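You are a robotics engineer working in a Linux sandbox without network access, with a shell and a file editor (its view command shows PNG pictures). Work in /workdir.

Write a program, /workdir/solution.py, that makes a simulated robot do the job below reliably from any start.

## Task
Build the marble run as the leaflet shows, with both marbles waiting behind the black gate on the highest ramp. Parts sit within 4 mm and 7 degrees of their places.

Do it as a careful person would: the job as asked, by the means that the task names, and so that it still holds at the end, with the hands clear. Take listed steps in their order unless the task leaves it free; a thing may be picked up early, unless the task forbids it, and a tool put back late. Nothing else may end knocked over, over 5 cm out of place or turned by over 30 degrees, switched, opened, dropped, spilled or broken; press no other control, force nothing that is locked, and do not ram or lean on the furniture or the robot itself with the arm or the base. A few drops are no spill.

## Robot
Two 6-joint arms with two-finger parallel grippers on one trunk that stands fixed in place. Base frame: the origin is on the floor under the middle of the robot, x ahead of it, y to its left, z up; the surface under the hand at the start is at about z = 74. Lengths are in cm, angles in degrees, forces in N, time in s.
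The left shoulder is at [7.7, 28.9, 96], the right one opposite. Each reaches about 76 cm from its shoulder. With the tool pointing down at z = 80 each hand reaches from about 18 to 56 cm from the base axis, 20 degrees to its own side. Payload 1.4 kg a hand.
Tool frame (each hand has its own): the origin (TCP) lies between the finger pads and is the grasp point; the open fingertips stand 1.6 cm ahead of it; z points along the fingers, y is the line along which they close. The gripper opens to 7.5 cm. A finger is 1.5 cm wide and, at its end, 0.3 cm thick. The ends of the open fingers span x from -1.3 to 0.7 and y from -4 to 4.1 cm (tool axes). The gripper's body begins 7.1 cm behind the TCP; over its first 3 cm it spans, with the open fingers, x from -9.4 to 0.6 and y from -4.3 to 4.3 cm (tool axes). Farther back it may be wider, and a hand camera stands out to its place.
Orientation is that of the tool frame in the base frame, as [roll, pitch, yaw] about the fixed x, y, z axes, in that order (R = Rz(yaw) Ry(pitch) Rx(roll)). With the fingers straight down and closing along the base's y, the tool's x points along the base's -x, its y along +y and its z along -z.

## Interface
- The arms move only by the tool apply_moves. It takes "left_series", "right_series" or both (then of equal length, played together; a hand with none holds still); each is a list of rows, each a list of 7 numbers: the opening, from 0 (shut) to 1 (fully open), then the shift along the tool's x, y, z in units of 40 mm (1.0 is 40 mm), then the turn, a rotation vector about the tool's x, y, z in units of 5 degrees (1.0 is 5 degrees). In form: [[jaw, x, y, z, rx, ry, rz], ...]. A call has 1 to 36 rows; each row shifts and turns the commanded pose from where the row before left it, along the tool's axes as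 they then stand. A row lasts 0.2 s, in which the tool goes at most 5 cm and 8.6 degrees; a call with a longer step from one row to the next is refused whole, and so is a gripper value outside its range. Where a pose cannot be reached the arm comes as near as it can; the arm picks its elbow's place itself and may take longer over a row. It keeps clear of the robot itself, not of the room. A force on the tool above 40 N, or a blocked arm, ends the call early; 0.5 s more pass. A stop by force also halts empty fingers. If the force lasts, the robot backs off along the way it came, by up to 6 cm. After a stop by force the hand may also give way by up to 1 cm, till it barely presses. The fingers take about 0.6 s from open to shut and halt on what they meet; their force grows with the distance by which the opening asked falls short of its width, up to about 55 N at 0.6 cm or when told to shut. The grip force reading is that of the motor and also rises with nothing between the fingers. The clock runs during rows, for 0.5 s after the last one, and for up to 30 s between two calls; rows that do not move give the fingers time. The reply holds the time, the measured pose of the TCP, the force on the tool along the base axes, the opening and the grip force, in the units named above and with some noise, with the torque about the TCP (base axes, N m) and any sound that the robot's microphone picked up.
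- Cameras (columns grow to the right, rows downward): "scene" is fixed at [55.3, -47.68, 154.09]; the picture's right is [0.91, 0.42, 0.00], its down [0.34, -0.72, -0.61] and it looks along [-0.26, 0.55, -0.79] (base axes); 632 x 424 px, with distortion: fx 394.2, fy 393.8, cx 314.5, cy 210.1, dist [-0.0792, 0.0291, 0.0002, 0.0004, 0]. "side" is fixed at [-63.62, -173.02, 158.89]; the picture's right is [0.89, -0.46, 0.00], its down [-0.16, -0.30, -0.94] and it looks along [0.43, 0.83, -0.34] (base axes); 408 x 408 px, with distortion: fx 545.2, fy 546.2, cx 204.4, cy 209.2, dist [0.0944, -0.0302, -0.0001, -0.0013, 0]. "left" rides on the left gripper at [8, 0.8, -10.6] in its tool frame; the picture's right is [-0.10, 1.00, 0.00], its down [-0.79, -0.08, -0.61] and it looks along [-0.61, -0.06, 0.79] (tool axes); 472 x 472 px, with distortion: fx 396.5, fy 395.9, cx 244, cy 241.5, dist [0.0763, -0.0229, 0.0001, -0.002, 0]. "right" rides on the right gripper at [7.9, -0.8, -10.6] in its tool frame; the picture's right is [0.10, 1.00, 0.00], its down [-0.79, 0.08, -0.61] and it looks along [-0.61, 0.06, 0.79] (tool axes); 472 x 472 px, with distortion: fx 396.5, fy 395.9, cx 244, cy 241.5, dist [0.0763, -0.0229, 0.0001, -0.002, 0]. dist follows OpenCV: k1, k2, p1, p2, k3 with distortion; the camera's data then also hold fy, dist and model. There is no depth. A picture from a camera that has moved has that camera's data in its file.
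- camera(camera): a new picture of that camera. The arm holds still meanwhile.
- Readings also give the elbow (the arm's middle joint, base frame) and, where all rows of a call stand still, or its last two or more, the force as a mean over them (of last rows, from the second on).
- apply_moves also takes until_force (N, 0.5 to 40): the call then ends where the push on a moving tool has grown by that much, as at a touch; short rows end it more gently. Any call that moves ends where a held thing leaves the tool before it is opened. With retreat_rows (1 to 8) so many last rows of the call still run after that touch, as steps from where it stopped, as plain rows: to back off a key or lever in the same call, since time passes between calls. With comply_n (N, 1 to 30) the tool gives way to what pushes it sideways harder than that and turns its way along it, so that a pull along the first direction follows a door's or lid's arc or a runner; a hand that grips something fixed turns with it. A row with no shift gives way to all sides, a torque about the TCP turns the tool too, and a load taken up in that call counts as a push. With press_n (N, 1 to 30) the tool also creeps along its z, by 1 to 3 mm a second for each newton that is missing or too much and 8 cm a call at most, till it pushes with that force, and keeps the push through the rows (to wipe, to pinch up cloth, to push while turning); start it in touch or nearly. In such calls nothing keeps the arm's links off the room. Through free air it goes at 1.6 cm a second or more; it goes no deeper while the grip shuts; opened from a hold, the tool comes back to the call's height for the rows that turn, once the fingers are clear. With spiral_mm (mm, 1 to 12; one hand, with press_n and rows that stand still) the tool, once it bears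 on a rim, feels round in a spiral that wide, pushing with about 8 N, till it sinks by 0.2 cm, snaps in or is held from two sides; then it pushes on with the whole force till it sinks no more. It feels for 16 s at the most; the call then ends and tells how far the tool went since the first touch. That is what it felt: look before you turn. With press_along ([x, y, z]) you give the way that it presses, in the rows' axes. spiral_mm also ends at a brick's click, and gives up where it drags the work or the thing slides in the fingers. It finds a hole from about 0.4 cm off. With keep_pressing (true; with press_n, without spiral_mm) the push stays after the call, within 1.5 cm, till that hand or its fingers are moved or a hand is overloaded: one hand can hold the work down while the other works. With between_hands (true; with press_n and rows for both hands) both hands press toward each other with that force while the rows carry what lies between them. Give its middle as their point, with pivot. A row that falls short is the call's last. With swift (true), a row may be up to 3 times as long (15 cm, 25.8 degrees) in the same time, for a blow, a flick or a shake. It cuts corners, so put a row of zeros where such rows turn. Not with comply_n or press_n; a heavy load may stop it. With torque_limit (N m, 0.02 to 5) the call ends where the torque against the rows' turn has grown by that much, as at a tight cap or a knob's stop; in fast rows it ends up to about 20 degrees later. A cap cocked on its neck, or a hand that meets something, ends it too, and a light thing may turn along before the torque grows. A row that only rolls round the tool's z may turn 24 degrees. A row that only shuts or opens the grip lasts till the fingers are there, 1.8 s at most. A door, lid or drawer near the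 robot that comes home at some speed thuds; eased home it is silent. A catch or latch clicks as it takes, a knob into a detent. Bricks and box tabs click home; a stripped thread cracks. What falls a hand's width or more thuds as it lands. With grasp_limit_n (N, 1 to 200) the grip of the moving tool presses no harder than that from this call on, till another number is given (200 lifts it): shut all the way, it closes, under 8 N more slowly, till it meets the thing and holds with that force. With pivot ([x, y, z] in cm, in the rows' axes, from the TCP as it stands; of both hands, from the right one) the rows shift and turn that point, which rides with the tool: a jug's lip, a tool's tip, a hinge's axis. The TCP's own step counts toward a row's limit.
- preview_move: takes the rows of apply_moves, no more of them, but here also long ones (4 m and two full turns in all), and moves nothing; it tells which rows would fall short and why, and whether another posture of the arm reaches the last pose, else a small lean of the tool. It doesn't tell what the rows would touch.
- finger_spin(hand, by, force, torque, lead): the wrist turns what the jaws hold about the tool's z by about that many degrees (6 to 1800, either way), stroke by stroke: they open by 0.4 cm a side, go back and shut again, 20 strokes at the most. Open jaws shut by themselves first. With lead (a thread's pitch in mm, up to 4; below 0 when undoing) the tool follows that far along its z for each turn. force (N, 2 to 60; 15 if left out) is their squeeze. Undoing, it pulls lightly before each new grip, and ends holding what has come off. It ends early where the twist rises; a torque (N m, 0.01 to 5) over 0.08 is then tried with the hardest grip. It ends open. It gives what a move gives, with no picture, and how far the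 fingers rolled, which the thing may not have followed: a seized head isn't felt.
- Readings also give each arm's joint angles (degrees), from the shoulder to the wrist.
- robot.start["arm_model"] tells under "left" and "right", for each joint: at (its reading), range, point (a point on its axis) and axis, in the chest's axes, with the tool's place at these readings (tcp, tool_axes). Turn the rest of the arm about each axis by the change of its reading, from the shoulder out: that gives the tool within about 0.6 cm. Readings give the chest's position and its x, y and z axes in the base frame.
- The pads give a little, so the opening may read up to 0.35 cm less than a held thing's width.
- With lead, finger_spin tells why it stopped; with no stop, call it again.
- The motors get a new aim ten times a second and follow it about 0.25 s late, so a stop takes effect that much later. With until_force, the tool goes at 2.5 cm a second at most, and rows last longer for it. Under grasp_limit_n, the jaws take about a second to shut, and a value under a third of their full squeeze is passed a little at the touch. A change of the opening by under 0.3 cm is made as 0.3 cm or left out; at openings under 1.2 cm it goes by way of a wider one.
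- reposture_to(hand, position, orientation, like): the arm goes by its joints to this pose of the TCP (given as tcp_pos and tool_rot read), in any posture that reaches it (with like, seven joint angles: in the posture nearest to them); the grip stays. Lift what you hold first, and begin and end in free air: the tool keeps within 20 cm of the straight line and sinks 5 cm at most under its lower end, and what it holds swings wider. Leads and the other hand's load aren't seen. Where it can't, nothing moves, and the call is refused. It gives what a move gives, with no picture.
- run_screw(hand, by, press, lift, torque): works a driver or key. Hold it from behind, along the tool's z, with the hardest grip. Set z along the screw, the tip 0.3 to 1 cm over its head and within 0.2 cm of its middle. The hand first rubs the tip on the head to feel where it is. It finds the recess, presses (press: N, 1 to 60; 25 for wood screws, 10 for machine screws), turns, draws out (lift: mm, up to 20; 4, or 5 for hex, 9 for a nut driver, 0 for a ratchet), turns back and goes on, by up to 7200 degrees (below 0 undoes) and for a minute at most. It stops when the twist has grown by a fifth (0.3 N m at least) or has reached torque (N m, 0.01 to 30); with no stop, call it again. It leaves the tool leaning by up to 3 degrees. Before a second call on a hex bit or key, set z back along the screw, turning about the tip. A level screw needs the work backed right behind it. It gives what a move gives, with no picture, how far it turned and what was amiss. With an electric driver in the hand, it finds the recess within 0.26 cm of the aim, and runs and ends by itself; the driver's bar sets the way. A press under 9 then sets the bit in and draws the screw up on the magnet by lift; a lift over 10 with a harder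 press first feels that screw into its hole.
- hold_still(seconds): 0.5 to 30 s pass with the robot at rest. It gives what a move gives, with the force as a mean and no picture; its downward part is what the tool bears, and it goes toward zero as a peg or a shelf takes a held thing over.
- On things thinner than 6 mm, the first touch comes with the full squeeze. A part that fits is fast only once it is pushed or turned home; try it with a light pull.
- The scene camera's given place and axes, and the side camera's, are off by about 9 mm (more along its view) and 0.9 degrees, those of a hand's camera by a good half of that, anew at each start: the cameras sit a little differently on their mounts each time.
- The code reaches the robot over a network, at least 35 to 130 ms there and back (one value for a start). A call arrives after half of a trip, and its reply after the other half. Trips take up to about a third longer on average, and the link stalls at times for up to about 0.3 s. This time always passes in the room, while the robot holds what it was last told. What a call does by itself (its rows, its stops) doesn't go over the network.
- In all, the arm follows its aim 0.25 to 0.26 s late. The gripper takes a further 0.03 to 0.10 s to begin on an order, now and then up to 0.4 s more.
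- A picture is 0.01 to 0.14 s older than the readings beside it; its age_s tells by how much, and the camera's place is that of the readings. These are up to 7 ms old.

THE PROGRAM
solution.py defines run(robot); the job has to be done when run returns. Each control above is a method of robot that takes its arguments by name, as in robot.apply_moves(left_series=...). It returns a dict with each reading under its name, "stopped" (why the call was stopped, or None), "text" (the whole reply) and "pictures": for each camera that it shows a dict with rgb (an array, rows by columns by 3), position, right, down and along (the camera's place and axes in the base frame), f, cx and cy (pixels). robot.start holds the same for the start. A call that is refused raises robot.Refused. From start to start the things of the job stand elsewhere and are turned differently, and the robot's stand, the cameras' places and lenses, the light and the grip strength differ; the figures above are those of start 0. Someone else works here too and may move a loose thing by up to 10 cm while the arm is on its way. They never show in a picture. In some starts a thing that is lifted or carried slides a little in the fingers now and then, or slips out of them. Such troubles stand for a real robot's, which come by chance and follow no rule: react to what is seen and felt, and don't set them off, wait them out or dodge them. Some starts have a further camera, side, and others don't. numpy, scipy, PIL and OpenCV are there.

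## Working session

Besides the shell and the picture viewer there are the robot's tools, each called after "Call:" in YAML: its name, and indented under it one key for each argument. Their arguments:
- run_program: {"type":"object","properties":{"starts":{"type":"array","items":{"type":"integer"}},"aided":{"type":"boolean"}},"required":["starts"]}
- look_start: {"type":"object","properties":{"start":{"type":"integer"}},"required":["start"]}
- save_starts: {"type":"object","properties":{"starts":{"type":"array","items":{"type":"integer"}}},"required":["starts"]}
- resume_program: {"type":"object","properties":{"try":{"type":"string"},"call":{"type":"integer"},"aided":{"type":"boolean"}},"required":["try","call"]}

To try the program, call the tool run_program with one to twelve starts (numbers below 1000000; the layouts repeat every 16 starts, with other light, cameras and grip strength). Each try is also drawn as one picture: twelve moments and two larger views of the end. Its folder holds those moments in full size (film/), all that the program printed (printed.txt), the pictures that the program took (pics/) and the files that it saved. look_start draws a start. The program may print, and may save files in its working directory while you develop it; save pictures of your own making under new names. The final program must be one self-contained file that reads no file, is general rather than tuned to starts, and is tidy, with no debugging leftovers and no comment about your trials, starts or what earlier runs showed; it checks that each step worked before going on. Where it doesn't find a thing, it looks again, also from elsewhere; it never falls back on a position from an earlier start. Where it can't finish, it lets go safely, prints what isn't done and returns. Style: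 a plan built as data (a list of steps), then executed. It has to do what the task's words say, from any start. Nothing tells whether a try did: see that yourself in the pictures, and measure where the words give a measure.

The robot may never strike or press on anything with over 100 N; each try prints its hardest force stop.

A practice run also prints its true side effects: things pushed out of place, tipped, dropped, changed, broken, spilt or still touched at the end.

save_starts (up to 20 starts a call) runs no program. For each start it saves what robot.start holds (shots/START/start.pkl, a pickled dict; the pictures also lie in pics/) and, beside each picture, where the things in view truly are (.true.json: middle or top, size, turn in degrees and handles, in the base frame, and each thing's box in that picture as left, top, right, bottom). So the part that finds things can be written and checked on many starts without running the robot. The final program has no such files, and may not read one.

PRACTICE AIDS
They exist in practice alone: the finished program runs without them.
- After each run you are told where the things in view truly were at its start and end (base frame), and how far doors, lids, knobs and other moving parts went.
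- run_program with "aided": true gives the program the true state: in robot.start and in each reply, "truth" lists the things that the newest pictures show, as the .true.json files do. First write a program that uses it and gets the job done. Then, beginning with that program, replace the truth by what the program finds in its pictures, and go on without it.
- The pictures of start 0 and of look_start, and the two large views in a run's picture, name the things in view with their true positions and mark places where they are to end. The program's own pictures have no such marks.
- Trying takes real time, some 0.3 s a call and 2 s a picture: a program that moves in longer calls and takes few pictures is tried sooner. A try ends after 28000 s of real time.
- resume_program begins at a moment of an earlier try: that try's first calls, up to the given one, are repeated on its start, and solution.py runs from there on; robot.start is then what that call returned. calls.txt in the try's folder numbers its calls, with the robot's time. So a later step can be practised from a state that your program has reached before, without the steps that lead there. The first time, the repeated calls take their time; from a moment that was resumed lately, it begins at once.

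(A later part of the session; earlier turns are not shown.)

Call:
run_program:
  starts: [228858,429582,294668,192517,911195,804520,916387,304948,330486,567008]

```text
start 228858: the program ran to its end; ended at 1002 s after 458 calls; force stops 0; side effects: none; picture: runs/059_start228858/film.png
truly, at the start (base frame, cm): marble run base middle [36.5, -6.6, 75.5], turned 151.0 degrees; catch cup middle [33.0, -29.3, 76.3], turned 46.0 degrees; red post middle [45.5, -31.0, 83.2], turned -90.0 degrees; wooden ramp middle [27.2, 22.1, 78.4], turned -94.0 degrees; yellow post middle [45.5, -38.5, 81.4], turned -90.0 degrees; wooden ramp middle [33.5, 21.6, 78.4], turned -94.0 degrees; green post middle [39.5, -31.0, 79.6], turned -90.0 degrees; wooden ramp middle [39.9, 21.2, 78.4], turned -94.0 degrees; blue post middle [36.4, -40.7, 77.8], turned -149.0 degrees; wooden ramp middle [46.3, 20.7, 78.4], turned -94.0 degrees; start gate middle [32.0, -39.5, 76.7], turned -90.0 degrees; glass marble middle [25.0, -23.2, 75.2], turned -8.0 degrees; glass marble middle [22.7, -35.7, 76.1], turned 11.0 degrees; post board middle [34.5, -35.0, 75.1], turned -90.0 degrees; ramp board middle [35.9, 21.5, 75.6], turned -94.0 degrees; marble run leaflet middle [68.2, -8.1, 87.3], turned -101.0 degrees
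truly, at the end (base frame, cm): marble run base middle [36.5, -6.6, 75.5], turned 151.0 degrees; catch cup middle [27.9, -9.4, 78.0], turned -27.0 degrees; red post middle [32.7, -11.3, 82.9], turned 61.0 degrees; wooden ramp middle [32.1, -2.2, 81.6], turned -119.0 degrees; yellow post middle [41.2, -10.4, 81.1], turned -29.0 degrees; wooden ramp middle [40.8, -2.1, 85.2], turned 151.0 degrees; green post middle [40.3, -1.8, 79.3], turned -29.0 degrees; wooden ramp middle [40.9, -10.9, 88.8], turned 61.0 degrees; blue post middle [31.8, -2.7, 77.5], turned -29.0 degrees; wooden ramp middle [32.1, -11.0, 92.4], turned -29.0 degrees; start gate middle [35.2, -12.7, 93.4], turned 151.0 degrees; glass marble middle [31.8, -10.7, 93.3], turned 145.0 degrees; glass marble middle [33.9, -11.9, 93.0], turned 134.0 degrees
truly, parts that move: kit box lid flap turns from 90 (shut) to 0 (open) degrees: 0 at the start, 0 to 0 on the way, 0 at the end
The marble run is built.
[458c 167p 137s] end, robot time 1001.6 MB 263

start 429582: the program ran to its end; ended at 1189 s after 567 calls; force stops 0; side effects: none; picture: runs/059_start429582/film.png
truly, at the start (base frame, cm): marble run base middle [47.4, 8.7, 75.5], turned -37.0 degrees; catch cup middle [41.8, -15.8, 76.3], turned -101.0 degrees; red post middle [55.1, -17.8, 83.2], turned -101.0 degrees; wooden ramp middle [35.9, 35.4, 78.4], turned -85.0 degrees; yellow post middle [53.7, -25.2, 81.4], turned -101.0 degrees; wooden ramp middle [42.3, 36.0, 78.4], turned -85.0 degrees; green post middle [49.3, -16.7, 79.6], turned -101.0 degrees; wooden ramp middle [48.6, 36.6, 78.4], turned -85.0 degrees; blue post middle [47.8, -24.0, 77.8], turned -101.0 degrees; wooden ramp middle [66.3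, 40.2, 75.5], turned -87.0 degrees; start gate middle [40.3, -23.6, 76.7], turned -101.0 degrees; glass marble middle [36.7, -10.8, 76.1], turned -38.0 degrees; glass marble middle [34.6, -22.5, 76.1], turned 53.0 degrees; ramp board middle [44.6, 36.2, 75.6], turned -85.0 degrees; post board middle [43.6, -19.7, 75.1], turned -101.0 degrees
truly, at the end (base frame, cm): marble run base middle [47.4, 8.7, 75.5], turned -37.0 degrees; catch cup middle [56.3, 10.3, 78.0], turned -63.0 degrees; red post middle [51.9, 12.9, 82.9], turned -37.0 degrees; wooden ramp middle [52.4, 12.5, 92.4], turned 143.0 degrees; yellow post middle [43.3, 13.1, 81.1], turned -37.0 degrees; wooden ramp middle [43.6, 13.6, 88.8], turned -127.0 degrees; green post middle [43.0, 4.5, 79.3], turned -37.0 degrees; wooden ramp middle [51.3, 3.8, 81.6], turned 53.0 degrees; blue post middle [51.6, 4.3, 77.5], turned -37.0 degrees; wooden ramp middle [42.6, 4.9, 85.2], turned -37.0 degrees; start gate middle [49.6, 14.6, 93.4], turned -37.0 degrees; glass marble middle [52.7, 12.2, 93.3], turned 117.0 degrees; glass marble middle [50.6, 13.6, 93.0], turned -9.0 degrees
The marble run is built.
[567c 213p 149s] end, robot time 1188.8 MB 257

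start 294668: the program ran to its end; ended at 1650 s after 1442 calls; force stops 0; side effects: none; picture: runs/059_start294668/film.png
truly, at the start (base frame, cm): marble run base middle [36.3, -6.2, 75.5], turned -168.0 degrees; catch cup middle [32.6, -25.5, 76.3], turned -96.0 degrees; red post middle [46.1, -26.4, 83.2], turned -96.0 degrees; wooden ramp middle [24.5, 16.9, 78.4], turned -68.0 degrees; yellow post middle [45.3, -33.8, 81.4], turned -96.0 degrees; wooden ramp middle [30.5, 19.3, 78.4], turned -68.0 degrees; green post middle [40.1, -25.8, 79.6], turned -96.0 degrees; wooden ramp middle [36.4, 21.7, 78.4], turned -68.0 degrees; blue post middle [39.4, -33.2, 77.8], turned -96.0 degrees; wooden ramp middle [41.0, 25.2, 78.1], turned 111.0 degrees; start gate middle [31.8, -33.5, 76.7], turned -96.0 degrees; glass marble middle [17.2, -13.4, 75.2], turned -176.0 degrees; glass marble middle [24.7, -30.7, 76.3], turned -96.0 degrees; ramp board middle [32.7, 20.2, 75.6], turned -68.0 degrees; post board middle [34.7, -29.2, 75.1], turned -96.0 degrees; marble run leaflet middle [68.0, -6.0, 87.3], turned -73.0 degrees
truly, at the end (base frame, cm): marble run base middle [36.3, -6.2, 75.5], turned -168.0 degrees; catch cup middle [31.7, -13.9, 78.0], turned 175.0 degrees; red post middle [36.5, -12.3, 82.9], turned -78.0 degrees; wooden ramp middle [36.0, -12.4, 92.4], turned 12.0 degrees; yellow post middle [42.4, -6.0, 81.1], turned -78.0 degrees; wooden ramp middle [42.5, -6.6, 88.8], turned 102.0 degrees; green post middle [36.1, -0.1, 79.3], turned 12.0 degrees; wooden ramp middle [36.7, 0.0, 85.2], turned -168.0 degrees; blue post middle [30.2, -6.5, 77.5], turned 11.0 degrees; wooden ramp middle [30.1, -5.9, 81.6], turned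 -79.0 degrees; start gate middle [39.3, -11.7, 93.4], turned -168.0 degrees; glass marble middle [17.2, -13.4, 75.2], turned -176.0 degrees; glass marble middle [24.7, -30.7, 76.3], turned -96.0 degrees
ramp on the blue post: the ramp has slid in the fingers
first marble: no direct way to bring a marble to its place
first marble: no direct way to bring a marble to its place
first marble: no direct way to bring a marble to its place
first marble: no direct way to bring a marble to its place
first marble: no direct way to bring a marble to its place
first marble: no direct way to bring a marble to its place
Giving up: the first marble cannot be put in its place
Not done: first marble, second marble
[1442c 224p 366s] end, robot time 1650.5 MB 251

start 192517: the program ran to its end; ended at 1309 s after 703 calls; force stops 0; side effects: none; picture: runs/059_start192517/film.png
truly, at the start (base frame, cm): marble run base middle [34.1, 2.8, 75.5], turned 60.0 degrees; catch cup middle [32.4, -20.4, 76.3], turned -102.0 degrees; red post middle [45.6, -22.9, 83.2], turned -102.0 degrees; wooden ramp middle [24.5, 27.6, 78.4], turned -83.0 degrees; yellow post middle [44.0, -30.2, 81.4], turned -102.0 degrees; wooden ramp middle [30.8, 28.4, 78.4], turned -83.0 degrees; green post middle [39.8, -21.6, 79.6], turned -102.0 degrees; wooden ramp middle [37.2, 29.2, 78.4], turned -83.0 degrees; blue post middle [38.6, -25.4, 77.8], turned -14.0 degrees; wooden ramp middle [43.5, 30.0, 78.4], turned -83.0 degrees; start gate middle [30.6, -28.3, 76.7], turned -102.0 degrees; glass marble middle [25.4, -17.9, 76.3], turned -102.0 degrees; glass marble middle [23.9, -24.7, 76.3], turned -102.0 degrees; ramp board middle [33.2, 28.7, 75.6], turned -83.0 degrees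; post board middle [34.0, -24.4, 75.1], turned -102.0 degrees; marble run leaflet middle [70.2, 0.7, 87.3], turned -80.0 degrees
truly, at the end (base frame, cm): marble run base middle [34.1, 2.8, 75.5], turned 60.0 degrees; catch cup middle [31.3, 11.4, 78.0], turned 108.0 degrees; red post middle [29.3, 6.7, 82.9], turned -30.0 degrees; wooden ramp middle [29.7, 7.2, 92.4], turned -120.0 degrees; yellow post middle [30.2, -1.9, 81.1], turned -30.0 degrees; wooden ramp middle [29.7, -1.6, 88.8], turned -30.0 degrees; green post middle [38.8, -1.0, 79.3], turned -30.0 degrees; wooden ramp middle [38.5, -1.6, 85.2], turned 60.0 degrees; blue post middle [37.9, 7.6, 77.5], turned 60.0 degrees; wooden ramp middle [38.4, 7.2, 81.6], turned 150.0 degrees; start gate middle [27.9, 4.2, 93.4], turned -120.0 degrees; glass marble middle [30.0, 7.5, 93.3], turned -82.0 degrees; glass marble middle [29.0, 5.3, 93.0], turned 42.0 degrees
blue post: the blue post is not where it was
The marble run is built.
[703c 279p 154s] end, robot time 1308.8 MB 238

start 911195: the program ran to its end; ended at 978 s after 465 calls; force stops 0; side effects: none; picture: runs/059_start911195/film.png
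truly, at the start (base frame, cm): marble run base middle [42.7, -5.1, 75.5], turned -109.0 degrees; catch cup middle [35.7, -30.5, 76.3], turned -92.0 degrees; red post middle [49.2, -30.6, 83.2], turned -92.0 degrees; wooden ramp middle [27.4, 20.4, 78.4], turned -99.0 degrees; yellow post middle [48.8, -38.1, 81.4], turned -92.0 degrees; wooden ramp middle [33.8, 19.5, 78.4], turned -99.0 degrees; green post middle [43.2, -30.3, 79.6], turned -92.0 degrees; wooden ramp middle [40.1, 18.5, 78.4], turned -99.0 degrees; blue post middle [42.2, -34.4, 77.8], turned 161.0 degrees; wooden ramp middle [46.4, 17.5, 78.4], turned -99.0 degrees; start gate middle [35.3, -38.5, 76.7], turned -92.0 degrees; glass marble middle [25.9, -19.7, 75.2], turned -76.0 degrees; glass marble middle [28.1, -36.2, 76.3], turned -92.0 degrees; ramp board middle [36.1, 19.1, 75.6], turned -99.0 degrees; post board middle [38.0, -34.1, 75.1], turned -92.0 degrees
truly, at the end (base frame, cm): marble run base middle [42.7, -5.1, 75.5], turned -109.0 degrees; catch cup middle [47.0, -12.9, 78.0], turned 52.0 degrees; red post middle [48.0, -7.9, 82.9], turned -109.0 degrees; wooden ramp middle [39.3, -10.3, 81.6], turned -18.0 degrees; yellow post middle [45.5, 0.3, 81.1], turned -19.0 degrees; wooden ramp middle [37.5, -1.6, 85.2], turned -109.0 degrees; green post middle [37.3, -2.2, 79.3], turned -109.0 degrees; wooden ramp middle [46.1, 0.1, 88.8], turned 161.0 degrees; blue post middle [39.8, -10.4, 77.5], turned -18.0 degrees; wooden ramp middle [47.8, -8.5, 92.4], turned 71.0 degrees; start gate middle [49.0, -5.2, 93.4], turned 71.0 degrees; glass marble middle [47.4, -8.8, 93.3], turned 8.0 degrees; glass marble middle [48.8, -6.7, 93.0], turned 144.0 degrees
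The marble run is built.
[465c 177p 104s] end, robot time 978.2 MB 211

start 804520: the program ran to its end; ended at 888 s after 411 calls; force stops 0; side effects: none; picture: runs/059_start804520/film.png
truly, at the start (base frame, cm): marble run base middle [41.9, 6.5, 75.5], turned 164.0 degrees; catch cup middle [42.0, -21.5, 76.3], turned -90.0 degrees; red post middle [55.5, -21.0, 83.2], turned -90.0 degrees; wooden ramp middle [34.4, 29.3, 78.4], turned -91.0 degrees; yellow post middle [55.5, -28.5, 81.4], turned -90.0 degrees; wooden ramp middle [40.8, 29.2, 78.4], turned -91.0 degrees; green post middle [49.5, -21.0, 79.6], turned -90.0 degrees; wooden ramp middle [47.2, 29.1, 78.4], turned -91.0 degrees; blue post middle [46.3, -30.8, 77.8], turned 119.0 degrees; wooden ramp middle [53.6, 29.0, 78.4], turned -91.0 degrees; start gate middle [42.0, -29.5, 76.7], turned -90.0 degrees; glass marble middle [35.4, -11.7, 75.2], turned 10.0 degrees; glass marble middle [34.7, -27.5, 76.3], turned -90.0 degrees; ramp board middle [43.2, 29.2, 75.6], turned -91.0 degrees; post board middle [44.5, -25.0, 75.1], turned -90.0 degrees
truly, at the end (base frame, cm): marble run base middle [41.9, 6.5, 75.5], turned 164.0 degrees; catch cup middle [34.3, 1.8, 78.0], turned -165.0 degrees; red post middle [39.3, 1.0, 82.9], turned -106.0 degrees; wooden ramp middle [36.6, 9.7, 81.6], turned -106.0 degrees; yellow post middle [47.4, 3.9, 81.1], turned -16.0 degrees; wooden ramp middle [45.1, 11.9, 85.2], turned 164.0 degrees; green post middle [44.5, 12.0, 79.3], turned -16.0 degrees; wooden ramp middle [38.7, 1.2, 92.4], turned -16.0 degrees; blue post middle [36.4, 9.2, 77.5], turned -16.0 degrees; wooden ramp middle [47.2, 3.3, 88.8], turned 74.0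 degrees; start gate middle [42.0, 0.3, 93.4], turned -16.0 degrees; glass marble middle [38.3, 1.4, 93.3], turned 39.0 degrees; glass marble middle [40.7, 0.9, 93.0], turned -175.0 degrees
The marble run is built.
[411c 147p 98s] end, robot time 887.7 MB 201

start 916387: the program ran to its end; ended at 1293 s after 763 calls; force stops 0; side effects: none; picture: runs/059_start916387/film.png
truly, at the start (base frame, cm): marble run base middle [55.9, 5.6, 75.5], turned 66.0 degrees; catch cup middle [46.4, -21.9, 76.3], turned -89.0 degrees; red post middle [59.9, -21.2, 83.2], turned -89.0 degrees; wooden ramp middle [38.3, 30.0, 78.4], turned -88.0 degrees; yellow post middle [60.0, -28.7, 81.4], turned -89.0 degrees; wooden ramp middle [44.7, 30.3, 78.4], turned -88.0 degrees; green post middle [53.9, -21.3, 79.6], turned -89.0 degrees; wooden ramp middle [51.1, 30.6, 78.4], turned -88.0 degrees; blue post middle [54.0, -28.8, 77.8], turned -89.0 degrees; wooden ramp middle [57.5, 30.8, 78.4], turned -88.0 degrees; start gate middle [46.6, -29.9, 76.7], turned -89.0 degrees; glass marble middle [44.4, -13.9, 75.2], turned -144.0 degrees; glass marble middle [39.2, -28.0, 76.3], turned -89.0 degrees; ramp board middle [47.1, 30.4, 75.6], turned -88.0 degrees; post board middle [49.0, -25.4, 75.1], turned -89.0 degrees
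truly, at the end (base frame, cm): marble run base middle [55.9, 5.6, 75.5], turned 66.0 degrees; catch cup middle [52.4, 13.9, 78.0], turned -68.0 degrees; red post middle [50.8, 9.0, 82.9], turned -24.0 degrees; wooden ramp middle [52.0, 0.8, 88.8], turned -24.0 degrees; yellow post middle [52.5, 0.6, 81.1], turned -24.0 degrees; wooden ramp middle [60.7, 1.7, 85.2], turned 66.0 degrees; green post middle [61.0, 2.3, 79.3], turned -24.0 degrees; wooden ramp middle [59.8, 10.4, 81.6], turned 156.0 degrees; blue post middle [59.3, 10.7, 77.5], turned 66.0 degrees; wooden ramp middle [51.1, 9.6, 92.4], turned -114.0 degrees; start gate middle [49.6, 6.4, 93.4], turned 66.0 degrees; glass marble middle [51.4, 9.9, 93.3], turned -145.0 degrees; glass marble middle [50.2, 7.8, 93.0], turned -34.0 degrees
blue post: no direct way to bring a blue post to its place
The marble run is built.
[763c 321p 178s] end, robot time 1293.4 MB 280

start 304948: the program ran to its end; ended at 1030 s after 483 calls; force stops 0; side effects: none; picture: runs/059_start304948/film.png
truly, at the start (base frame, cm): marble run base middle [42.1, -7.0, 75.5], turned -71.0 degrees; catch cup middle [36.4, -31.7, 76.3], turned 124.0 degrees; red post middle [48.8, -32.4, 83.2], turned -91.0 degrees; wooden ramp middle [32.2, 23.0, 78.4], turned -101.0 degrees; yellow post middle [48.7, -39.9, 81.4], turned -91.0 degrees; wooden ramp middle [38.5, 21.7, 78.4], turned -101.0 degrees; green post middle [42.8, -32.3, 79.6], turned -91.0 degrees; wooden ramp middle [44.6, 15.8, 78.1], turned -96.0 degrees; blue post middle [42.7, -39.8, 77.8], turned -91.0 degrees; wooden ramp middle [51.1, 19.3, 78.4], turned -101.0 degrees; start gate middle [35.1, -40.6, 76.7], turned -91.0 degrees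; glass marble middle [28.0, -31.5, 76.3], turned -91.0 degrees; glass marble middle [27.9, -38.5, 76.3], turned -91.0 degrees; post board middle [37.7, -36.2, 75.1], turned -91.0 degrees; ramp board middle [40.9, 21.3, 75.6], turned -101.0 degrees; marble run leaflet middle [72.3, -13.2, 87.3], turned -77.0 degrees
truly, at the end (base frame, cm): marble run base middle [42.1, -7.0, 75.5], turned -71.0 degrees; catch cup middle [50.4, -10.6, 78.0], turned 127.0 degrees; red post middle [48.1, -6.1, 82.9], turned -71.0 degrees; wooden ramp middle [42.5, -13.2, 81.6], turned 19.0 degrees; yellow post middle [41.2, -1.0, 81.1], turned -71.0 degrees; wooden ramp middle [36.0, -7.4, 85.2], turned -71.0 degrees; green post middle [36.2, -8.0, 79.3], turned -71.0 degrees; wooden ramp middle [48.3, -6.7, 92.4], turned 109.0 degrees; blue post middle [43.1, -13.1, 77.5], turned -71.0 degrees; wooden ramp middle [41.8, -0.8, 88.8], turned -161.0 degrees; start gate middle [47.3, -3.3, 93.4], turned -71.0 degrees; glass marble middle [48.6, -7.0, 93.3], turned -113.0 degrees; glass marble middle [47.4, -4.9, 93.0], turned 151.0 degrees
The marble run is built.
[483c 184p 103s] end, robot time 1029.8 MB 217

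start 330486: the program ran to its end; ended at 1007 s after 509 calls; force stops 0; side effects: none; picture: runs/059_start330486/film.png
truly, at the start (base frame, cm): marble run base middle [41.9, -6.1, 75.5], turned -143.0 degrees; catch cup middle [42.0, -31.5, 76.3], turned -90.0 degrees; red post middle [55.5, -31.0, 83.2], turned -90.0 degrees; wooden ramp middle [36.4, 21.5, 78.4], turned -90.0 degrees; yellow post middle [55.5, -38.5, 81.4], turned -90.0 degrees; wooden ramp middle [42.8, 21.5, 78.4], turned -90.0 degrees; green post middle [49.5, -31.0, 79.6], turned -90.0 degrees; wooden ramp middle [49.2, 21.4, 78.4], turned -90.0 degrees; blue post middle [49.5, -38.5, 77.8], turned -90.0 degrees; wooden ramp middle [55.6, 21.4, 78.4], turned -90.0 degrees; start gate middle [42.0, -39.5, 76.7], turned -90.0 degrees; glass marble middle [32.3, -23.6, 75.2], turned 131.0 degrees; glass marble middle [36.1, -35.7, 76.1], turned -37.0 degrees; post board middle [44.5, -35.0, 75.1], turned -90.0 degrees; ramp board middle [45.2, 21.5, 75.6], turned -90.0 degrees
truly, at the end (base frame, cm): marble run base middle [41.9, -6.1, 75.5], turned -143.0 degrees; catch cup middle [41.2, -15.0, 78.0], turned 53.0 degrees; red post middle [44.7, -11.5, 82.9], turned -53.0 degrees; wooden ramp middle [36.2, -8.5, 81.6], turned -53.0 degrees; yellow post middle [47.3, -3.3, 81.1], turned -52.0 degrees; wooden ramp middle [39.6, -0.4, 85.2], turned -142.0 degrees; green post middle [39.1, -0.8, 79.3], turned 38.0 degrees; wooden ramp middle [47.7, -3.8, 88.8], turned 128.0 degrees; blue post middle [36.5, -9.0, 77.5], turned -53.0 degrees; wooden ramp middle [44.2, -11.9, 92.4], turned 37.0 degrees; start gate middle [47.0, -9.8, 93.4], turned 37.0 degrees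; glass marble middle [43.9, -12.2, 93.3], turned -58.0 degrees; glass marble middle [45.8, -10.7, 93.0], turned -88.0 degrees
The marble run is built.
[509c 196p 100s] end, robot time 1007.1 MB 217

start 567008: the program ran to its end; ended at 998 s after 425 calls; force stops 0; side effects: none; picture: runs/059_start567008/film.png
truly, at the start (base frame, cm): marble run base middle [41.3, -2.3, 75.5], turned -94.0 degrees; catch cup middle [31.9, -22.5, 76.3], turned -93.0 degrees; red post middle [45.4, -22.8, 83.2], turned -93.0 degrees; wooden ramp middle [24.0, 22.4, 78.4], turned -71.0 degrees; yellow post middle [45.0, -30.3, 81.4], turned -93.0 degrees; wooden ramp middle [30.1, 24.5, 78.4], turned -71.0 degrees; green post middle [39.4, -22.4, 79.6], turned -93.0 degrees; wooden ramp middle [36.1, 26.6, 78.4], turned -71.0 degrees; blue post middle [35.7, -30.2, 77.8], turned 119.0 degrees; wooden ramp middle [43.7, 23.7, 78.1], turned -68.0 degrees; start gate middle [31.5, -30.5, 76.7], turned -93.0 degrees; glass marble middle [21.9, -11.6, 75.2], turned 93.0 degrees; glass marble middle [24.3, -28.1, 76.3], turned -93.0 degrees; post board middle [34.2, -26.2, 75.1], turned -93.0 degrees; ramp board middle [32.3, 25.3, 75.6], turned -71.0 degrees; marble run leaflet middle [66.9, 4.3, 87.3], turned -95.0 degrees
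truly, at the end (base frame, cm): marble run base middle [41.3, -2.3, 75.5], turned -94.0 degrees; catch cup middle [47.4, -8.7, 78.0], turned 83.0 degrees; red post middle [47.2, -3.7, 82.9], turned -94.0 degrees; wooden ramp middle [47.1, -4.3, 92.4], turned 86.0 degrees; yellow post middle [42.7, 3.6, 81.1], turned -4.0 degrees; wooden ramp middle [35.4, -0.3, 85.2], turned -94.0 degrees; green post middle [35.4, -0.9, 79.3], turned -94.0 degrees; wooden ramp middle [39.3, -8.2, 81.6], turned -4.0 degrees; blue post middle [39.9, -8.2, 77.5], turned 176.0 degrees; wooden ramp middle [43.3, 3.6, 88.8], turned 176.0 degrees; start gate middle [47.4, -0.9, 93.4], turned -94.0 degrees; glass marble middle [47.2, -4.8, 93.3], turned -169.0 degrees; glass marble middle [47.6, -2.4, 93.0], turned 26.0 degrees
The marble run is built.
[425c 159p 114s] end, robot time 997.7 MB 210
```

```bash
cd /workdir && ./lg 059_start294668 | cut -c1-200 | head -120
```

```text
[41c 15p 24s] WORK cup
[46c 17p 29s] ASTRAY marble [17.43 -13.33 75.25] doubt 1.2
[46c 17p 34s] route cup [32.82 -25.4 76.32] ['take right 1.1 [-.2 . 2.3] [. . -1.]', 'put right .9 [-.2 . 2.3] [. . -1.]']
[49c 18p 34s] loose cup [32.85 -25.37 76.28] .75/162 [.02 .03 -.04 .34 -.16 -.]
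[49c 18p 35s] GONE green post [40.26 -25.78 79.61] doubt .3
[49c 18p 35s] forget green post [40.26 -25.78 79.61]
[51c 19p 35s] loose cup [32.81 -25.38 76.32] .76/162 [.01 -.01 .02 .19 -. -.]
[54c 19p 35s] grip right 0 5.82
[56c 20p 35s] held by right .67/152 [.04 . -.06 -.28 .27 .]
[56c 20p 35s] WORK cup
[56c 20p 36s] route cup [32.81 -25.44 80.78] ['put right 1.1 [-.1 -. 2.3] [. -. -1.]']
[72c 28p 37s] lined up h 1.17 [.01 . -.37 -.58 .14] bias [. . .] 
[76c 29p 38s] pressed to -.58: h -.02 F [-1.5 . .2] slid [. -. .] 
[76c 29p 38s] entered h -.02 off .04 
[77c 29p 38s] grip right 7.5 7.5
[79c 30p 38s] CHECK cup right .73/401/0.7 .68/136/0.8 .68/136/0.8 [. . . -.13 .42 .] 
[79c 30p 38s] WORK blue post
[83c 32p 43s] ASTRAY marble [17.43 -13.33 75.25] doubt 1.2
[83c 32p 47s] route blue post [39.43 -33.14 77.83] ['take right 1.1 [-.4 . 2.] [.5 . -.9]', 'put right 1.0 [-.4 . 2.] [.5 . -.9]']
[86c 33p 47s] loose blue post [39.67 -33.19 77.74] .80/83 [-.08 .06 . .64 -1.39 -.32]
[88c 34p 48s] loose blue post [39.69 -33.21 77.82] .81/100 [-.07 .04 .01 .35 -1.62 -.95]
[90c 34p 48s] grip right 0 1.9
[92c 35p 48s] held by right .90/84 [.07 . -.17 -.24 .57 .24]
[92c 35p 52s] stroke blue post [17.43 -13.33 75.25] None
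[92c 35p 52s] WORK blue post
[92c 35p 53s] route blue post [39.54 -33.2 82.32] ['put right 1.1 [-.2 . 2.] [.5 -. -.9]']
[100c 38p 54s] lined up h 2.86 [-.01 -.02 .11 -.03 .04] bias [-. . .] 
[104c 39p 54s] pressed to 1.10: h 1.05 F [.2 . -1.] slid [. -. -.] 
[107c 40p 54s] pressed to -.40: h .04 F [-.9 -.9 .] slid [. -. -.] 
[107c 40p 54s] entered h .04 off .02 
[108c 40p 55s] grip right 5.6 5.6
[110c 41p 55s] CHECK blue post right .84/206/0.3 .69/78/0.7 .71/81/0.7 [.01 .01 . .01 .12 -.39] 
[110c 41p 55s] WORK ramp on the blue post
[113c 42p 59s] ASTRAY marble [17.43 -13.33 75.25] doubt 1.2
[113c 42p 63s] route ramp [41.06 25.56 78.24] ['take left 3.0 [-.2 . 3.8] [. . -1.]', 'put left .7 [-.2 . 3.8] [. . -1.]']
[114c 42p 63s] resync right
[118c 43p 64s] loose ramp [41.02 25.51 78.16] .79/297 [-. -. -.02 .63 .17 -.14]
[120c 44p 64s] loose ramp [40.99 25.38 78.19] .79/301 [-. . -.02 .68 .03 .04]
[122c 44p 64s] grip left 0 3.75
[124c 45p 65s] TROUBLE the ramp has slid in the fingers
[125c 45p 65s] grip left 0 3.67
[125c 45p 65s] WORK ramp on the blue post
[125c 45p 68s] route ramp [40.96 25.3 80.75] ['pass right 3.6 [. .6 1.] [. -1. .3]', 'pass left 3.8 [-.2 . 3.8] [. . -1.]', 'put left .7 [-.2 . 3.8] [. . -1.]']
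[129c 46p 69s] held by left .64/250 [.02 . -.04 -.14 .09 .13]
[131c 47p 69s] held by right .78/323 [-.03 -.08 .25 .41 .04 -.05]
[133c 48p 70s] held by right .75/388 [.01 .01 -.04 -.45 .73 -.09]
[135c 48p 70s] grip right 0 2.83
[136c 48p 70s] grip left 7.1 7.08
[139c 49p 70s] held by right .74/348 [.11 . -.03 .25 .05 -.5]
[139c 49p 70s] WORK ramp on the blue post
[139c 49p 71s] route ramp [33.87 -13.18 101.34] ['pass left 3.8 [-.2 . 3.8] [. . -1.]', 'put left .7 [-.2 . 3.8] [. . -1.]']
[141c 50p 71s] held by right .76/348 [-.01 .01 .01 .11 -.08 -.58]
[144c 51p 71s] held by left .75/296 [.06 -.21 -.02 .19 . -.41]
[147c 52p 72s] held by left .78/313 [-.09 -.04 -.02 .22 -.08 -.14]
[149c 52p 72s] grip left 0 3.72
[150c 52p 72s] grip right 6.22 6.22
[154c 53p 72s] held by left .75/335 [-.01 . -.01 -.15 -.09 .03]
[154c 53p 72s] WORK ramp on the blue post
[154c 53p 73s] route ramp [33.81 5.64 102.2] ['put left .8 [-.2 -. 3.9] [-. -. -1.]']
[158c 55p 73s] lined up h 2.57 [-.01 .01 .23 .32 -.43] bias [. -. -.] 
[162c 56p 74s] pressed to 1.10: h 1.00 F [-1.6 3. .1] slid [. . .] 
[165c 57p 74s] pressed to -.40: h .11 F [-.4 .9 -.3] slid [. . .] 
[165c 57p 74s] entered h .11 off .03 
[166c 57p 74s] grip left 7.1 7.14
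[168c 58p 74s] CHECK ramp on the blue post right .77/543/0.5 .85/297/0.7 .85/297/0.7 [.01 . .05 .04 -.38 -.04] 
[168c 58p 74s] WORK green post
[171c 59p 79s] ASTRAY marble [17.43 -13.33 75.25] doubt 1.2
[171c 59p 83s] route green post [40.36 -25.73 79.66] ['take right 1.5 [.4 . 3.8] [-.5 . -.9]', 'put right 1.0 [.4 . 3.8] [-.5 . -.9]']
[173c 60p 83s] loose green post [40.42 -25.75 79.56] .91/99 [-.03 .07 .04 -.1 -1.33 -1.22]
[175c 61p 83s] loose green post [40.43 -25.69 79.59] .88/115 [-. .08 .03 .15 -1.55 -.36]
[177c 61p 83s] grip right 0 1.93
[179c 62p 83s] held by right .87/119 [.07 -. -.14 .43 .59 -.34]
[179c 62p 88s] stroke green post [17.43 -13.33 75.25] (array([.78, -3.13, 3.78]), array([.6 , -.1 , .79]), array([3.95, 6.84, .]))
[182c 63p 88s] held by right .89/121 [. -. .15 .13 -1.53 .01]
[182c 63p 88s] forget marble [17.43 -13.33 75.25]
[182c 63p 88s] WORK green post
[182c 63p 89s] route green post [20.94 -17.23 82.7] ['put right 1.0 [.3 . 3.9] [-.5 -. -.9]']
[190c 66p 89s] lined up h 2.72 [-.02 -.03 -.3 -.1 .07] bias [-. . .] 
[194c 67p 90s] pressed to 1.10: h 1.05 F [-.3 .7 -.3] slid [. -. -.] 
[197c 68p 90s] pressed to -.40: h -.08 F [-.5 .5 1.1] slid [. -. -.] 
[197c 68p 90s] entered h -.08 off .13 
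[198c 68p 90s] grip right 5.0 5.01
[200c 69p 90s] CHECK green post right .77/292/0.2 .72/93/0.6 .77/97/0.6 [-.01 -. -. -.01 .06 -.23] 
[200c 69p 90s] WORK ramp on the green post
[217c 77p 99s] ASTRAY marble [17.39 -13.15 75.2] doubt .5
[217c 77p 103s] route ramp [36.42 22.01 78.3] ['take left 1.1 [-. . 3.8] [-.2 . -1.]', 'put left 1.3 [-. . 3.8] [-.2 . -1.]']
[219c 78p 103s] loose ramp [36.36 22.12 78.66] .81/295 [.12 .04 -.12 .07 .79 .69]
[221c 79p 104s] loose ramp [36.32 22.15 78.65] .77/304 [.12 .05 -.13 -.12 .37 .6]
[223c 79p 104s] grip left 0 3.75
[225c 80p 104s] held by left .74/282 [-.14 -. .04 -.18 .34 -.04]
[225c 80p 104s] WORK ramp on the green post
[225c 80p 104s] route ramp [36.4 22.04 82.92] ['put left 1.3 [-.1 . 3.9] [-.2 -. -1.]']
[236c 85p 106s] lined up h 2.82 [.01 .01 -.56 -.68 -.26] bias [-. -. .] 
[240c 86p 106s] pressed to 1.10: h 1.01 F [-.9 .5 -1.2] slid [. . -.] 
[243c 87p 107s] pressed to -.40: h -.02 F [-.5 1.2 -.3] slid [-. -. -.] 
[243c 87p 107s] entered h -.02 off .07 
[244c 87p 107s] grip left 7.1 7.14
[246c 88p 107s] CHECK ramp on the green post right .74/720/0.4 .77/291/0.8 .77/291/0.8 [-.05 -.03 .03 -.5 -.23 .27] 
[246c 88p 107s] WORK yellow post
[246c 88p 112s] ASTRAY marble [17.39 -13.15 75.2] doubt .5
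[246c 88p 117s] route yellow post [45.59 -33.71 81.41] ['take right .1 [-.3 . 5.8] [.2 . -1.]', 'put right .2 [-.3 . 5.8] [.2 . -1.]']
[248c 88p 117s] resync left
[251c 89p 117s] loose yellow post [45.52 -33.76 81.51] .83/157 [.02 .12 -.04 -.42 -.4 -1.]
[255c 90p 117s] loose yellow post [45.47 -33.78 81.45] .80/155 [.01 .12 -.11 -.39 .23 -.57]
[257c 90p 117s] grip right 0 1.93
[259c 91p 118s] held by right .85/159 [-.07 . .03 -.04 -.18 .01]
[259c 91p 122s] stroke yellow post [17.39 -13.15 75.2] (array([1.26, -4.36, 5.14]), array([.5 , -.29, .82]), array([4.95, 8.57, .]))
[262c 92p 123s] held by right .88/159 [.05 . -.06 . -.15 -.07]
[262c 92p 123s] forget marble [17.39 -13.15 75.2]
[262c 92p 123s] WORK yellow post
[262c 92p 123s] route yellow post [21.04 -18.97 84.29] ['put right .2 [-.3 -. 5.7] [.2 . -1.]']
[277c 99p 125s] lined up h 2.45 [-.04 -.01 -.1 .22 .06] bias [. . .] 
[281c 100p 126s] pressed to 1.10: h .94 F [2.9 1.1 .5] slid [. -. -.] 
[284c 101p 126s] pressed to -.40: h -.13 F [3.6 2. 1.8] slid [. -. -.] 
[284c 101p 126s] entered h -.13 off .04 
[285c 101p 126s] grip right 5.0 5.01
[287c 102p 126s] CHECK yellow post right .76/435/0.2 .73/153/0.8 .73/153/0.8 [-. .02 -.01 -.14 .01 .03] 
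[287c 102p 126s] WORK ramp on the yellow post
[301c 108p 130s] resync left
[344c 122p 143s] route ramp [30.45 19.52 78.29] ['take left .9 [-.2 . 3.8] [. . -1.]', 'pass right 4.0 [. -.6 1.] [. 1. .3]', 'pass left 3.8 [.4 . 3.7] [-.5 . -.9]', 'put left 1.5 [.4 . 3.7] [-.5 . -.
```

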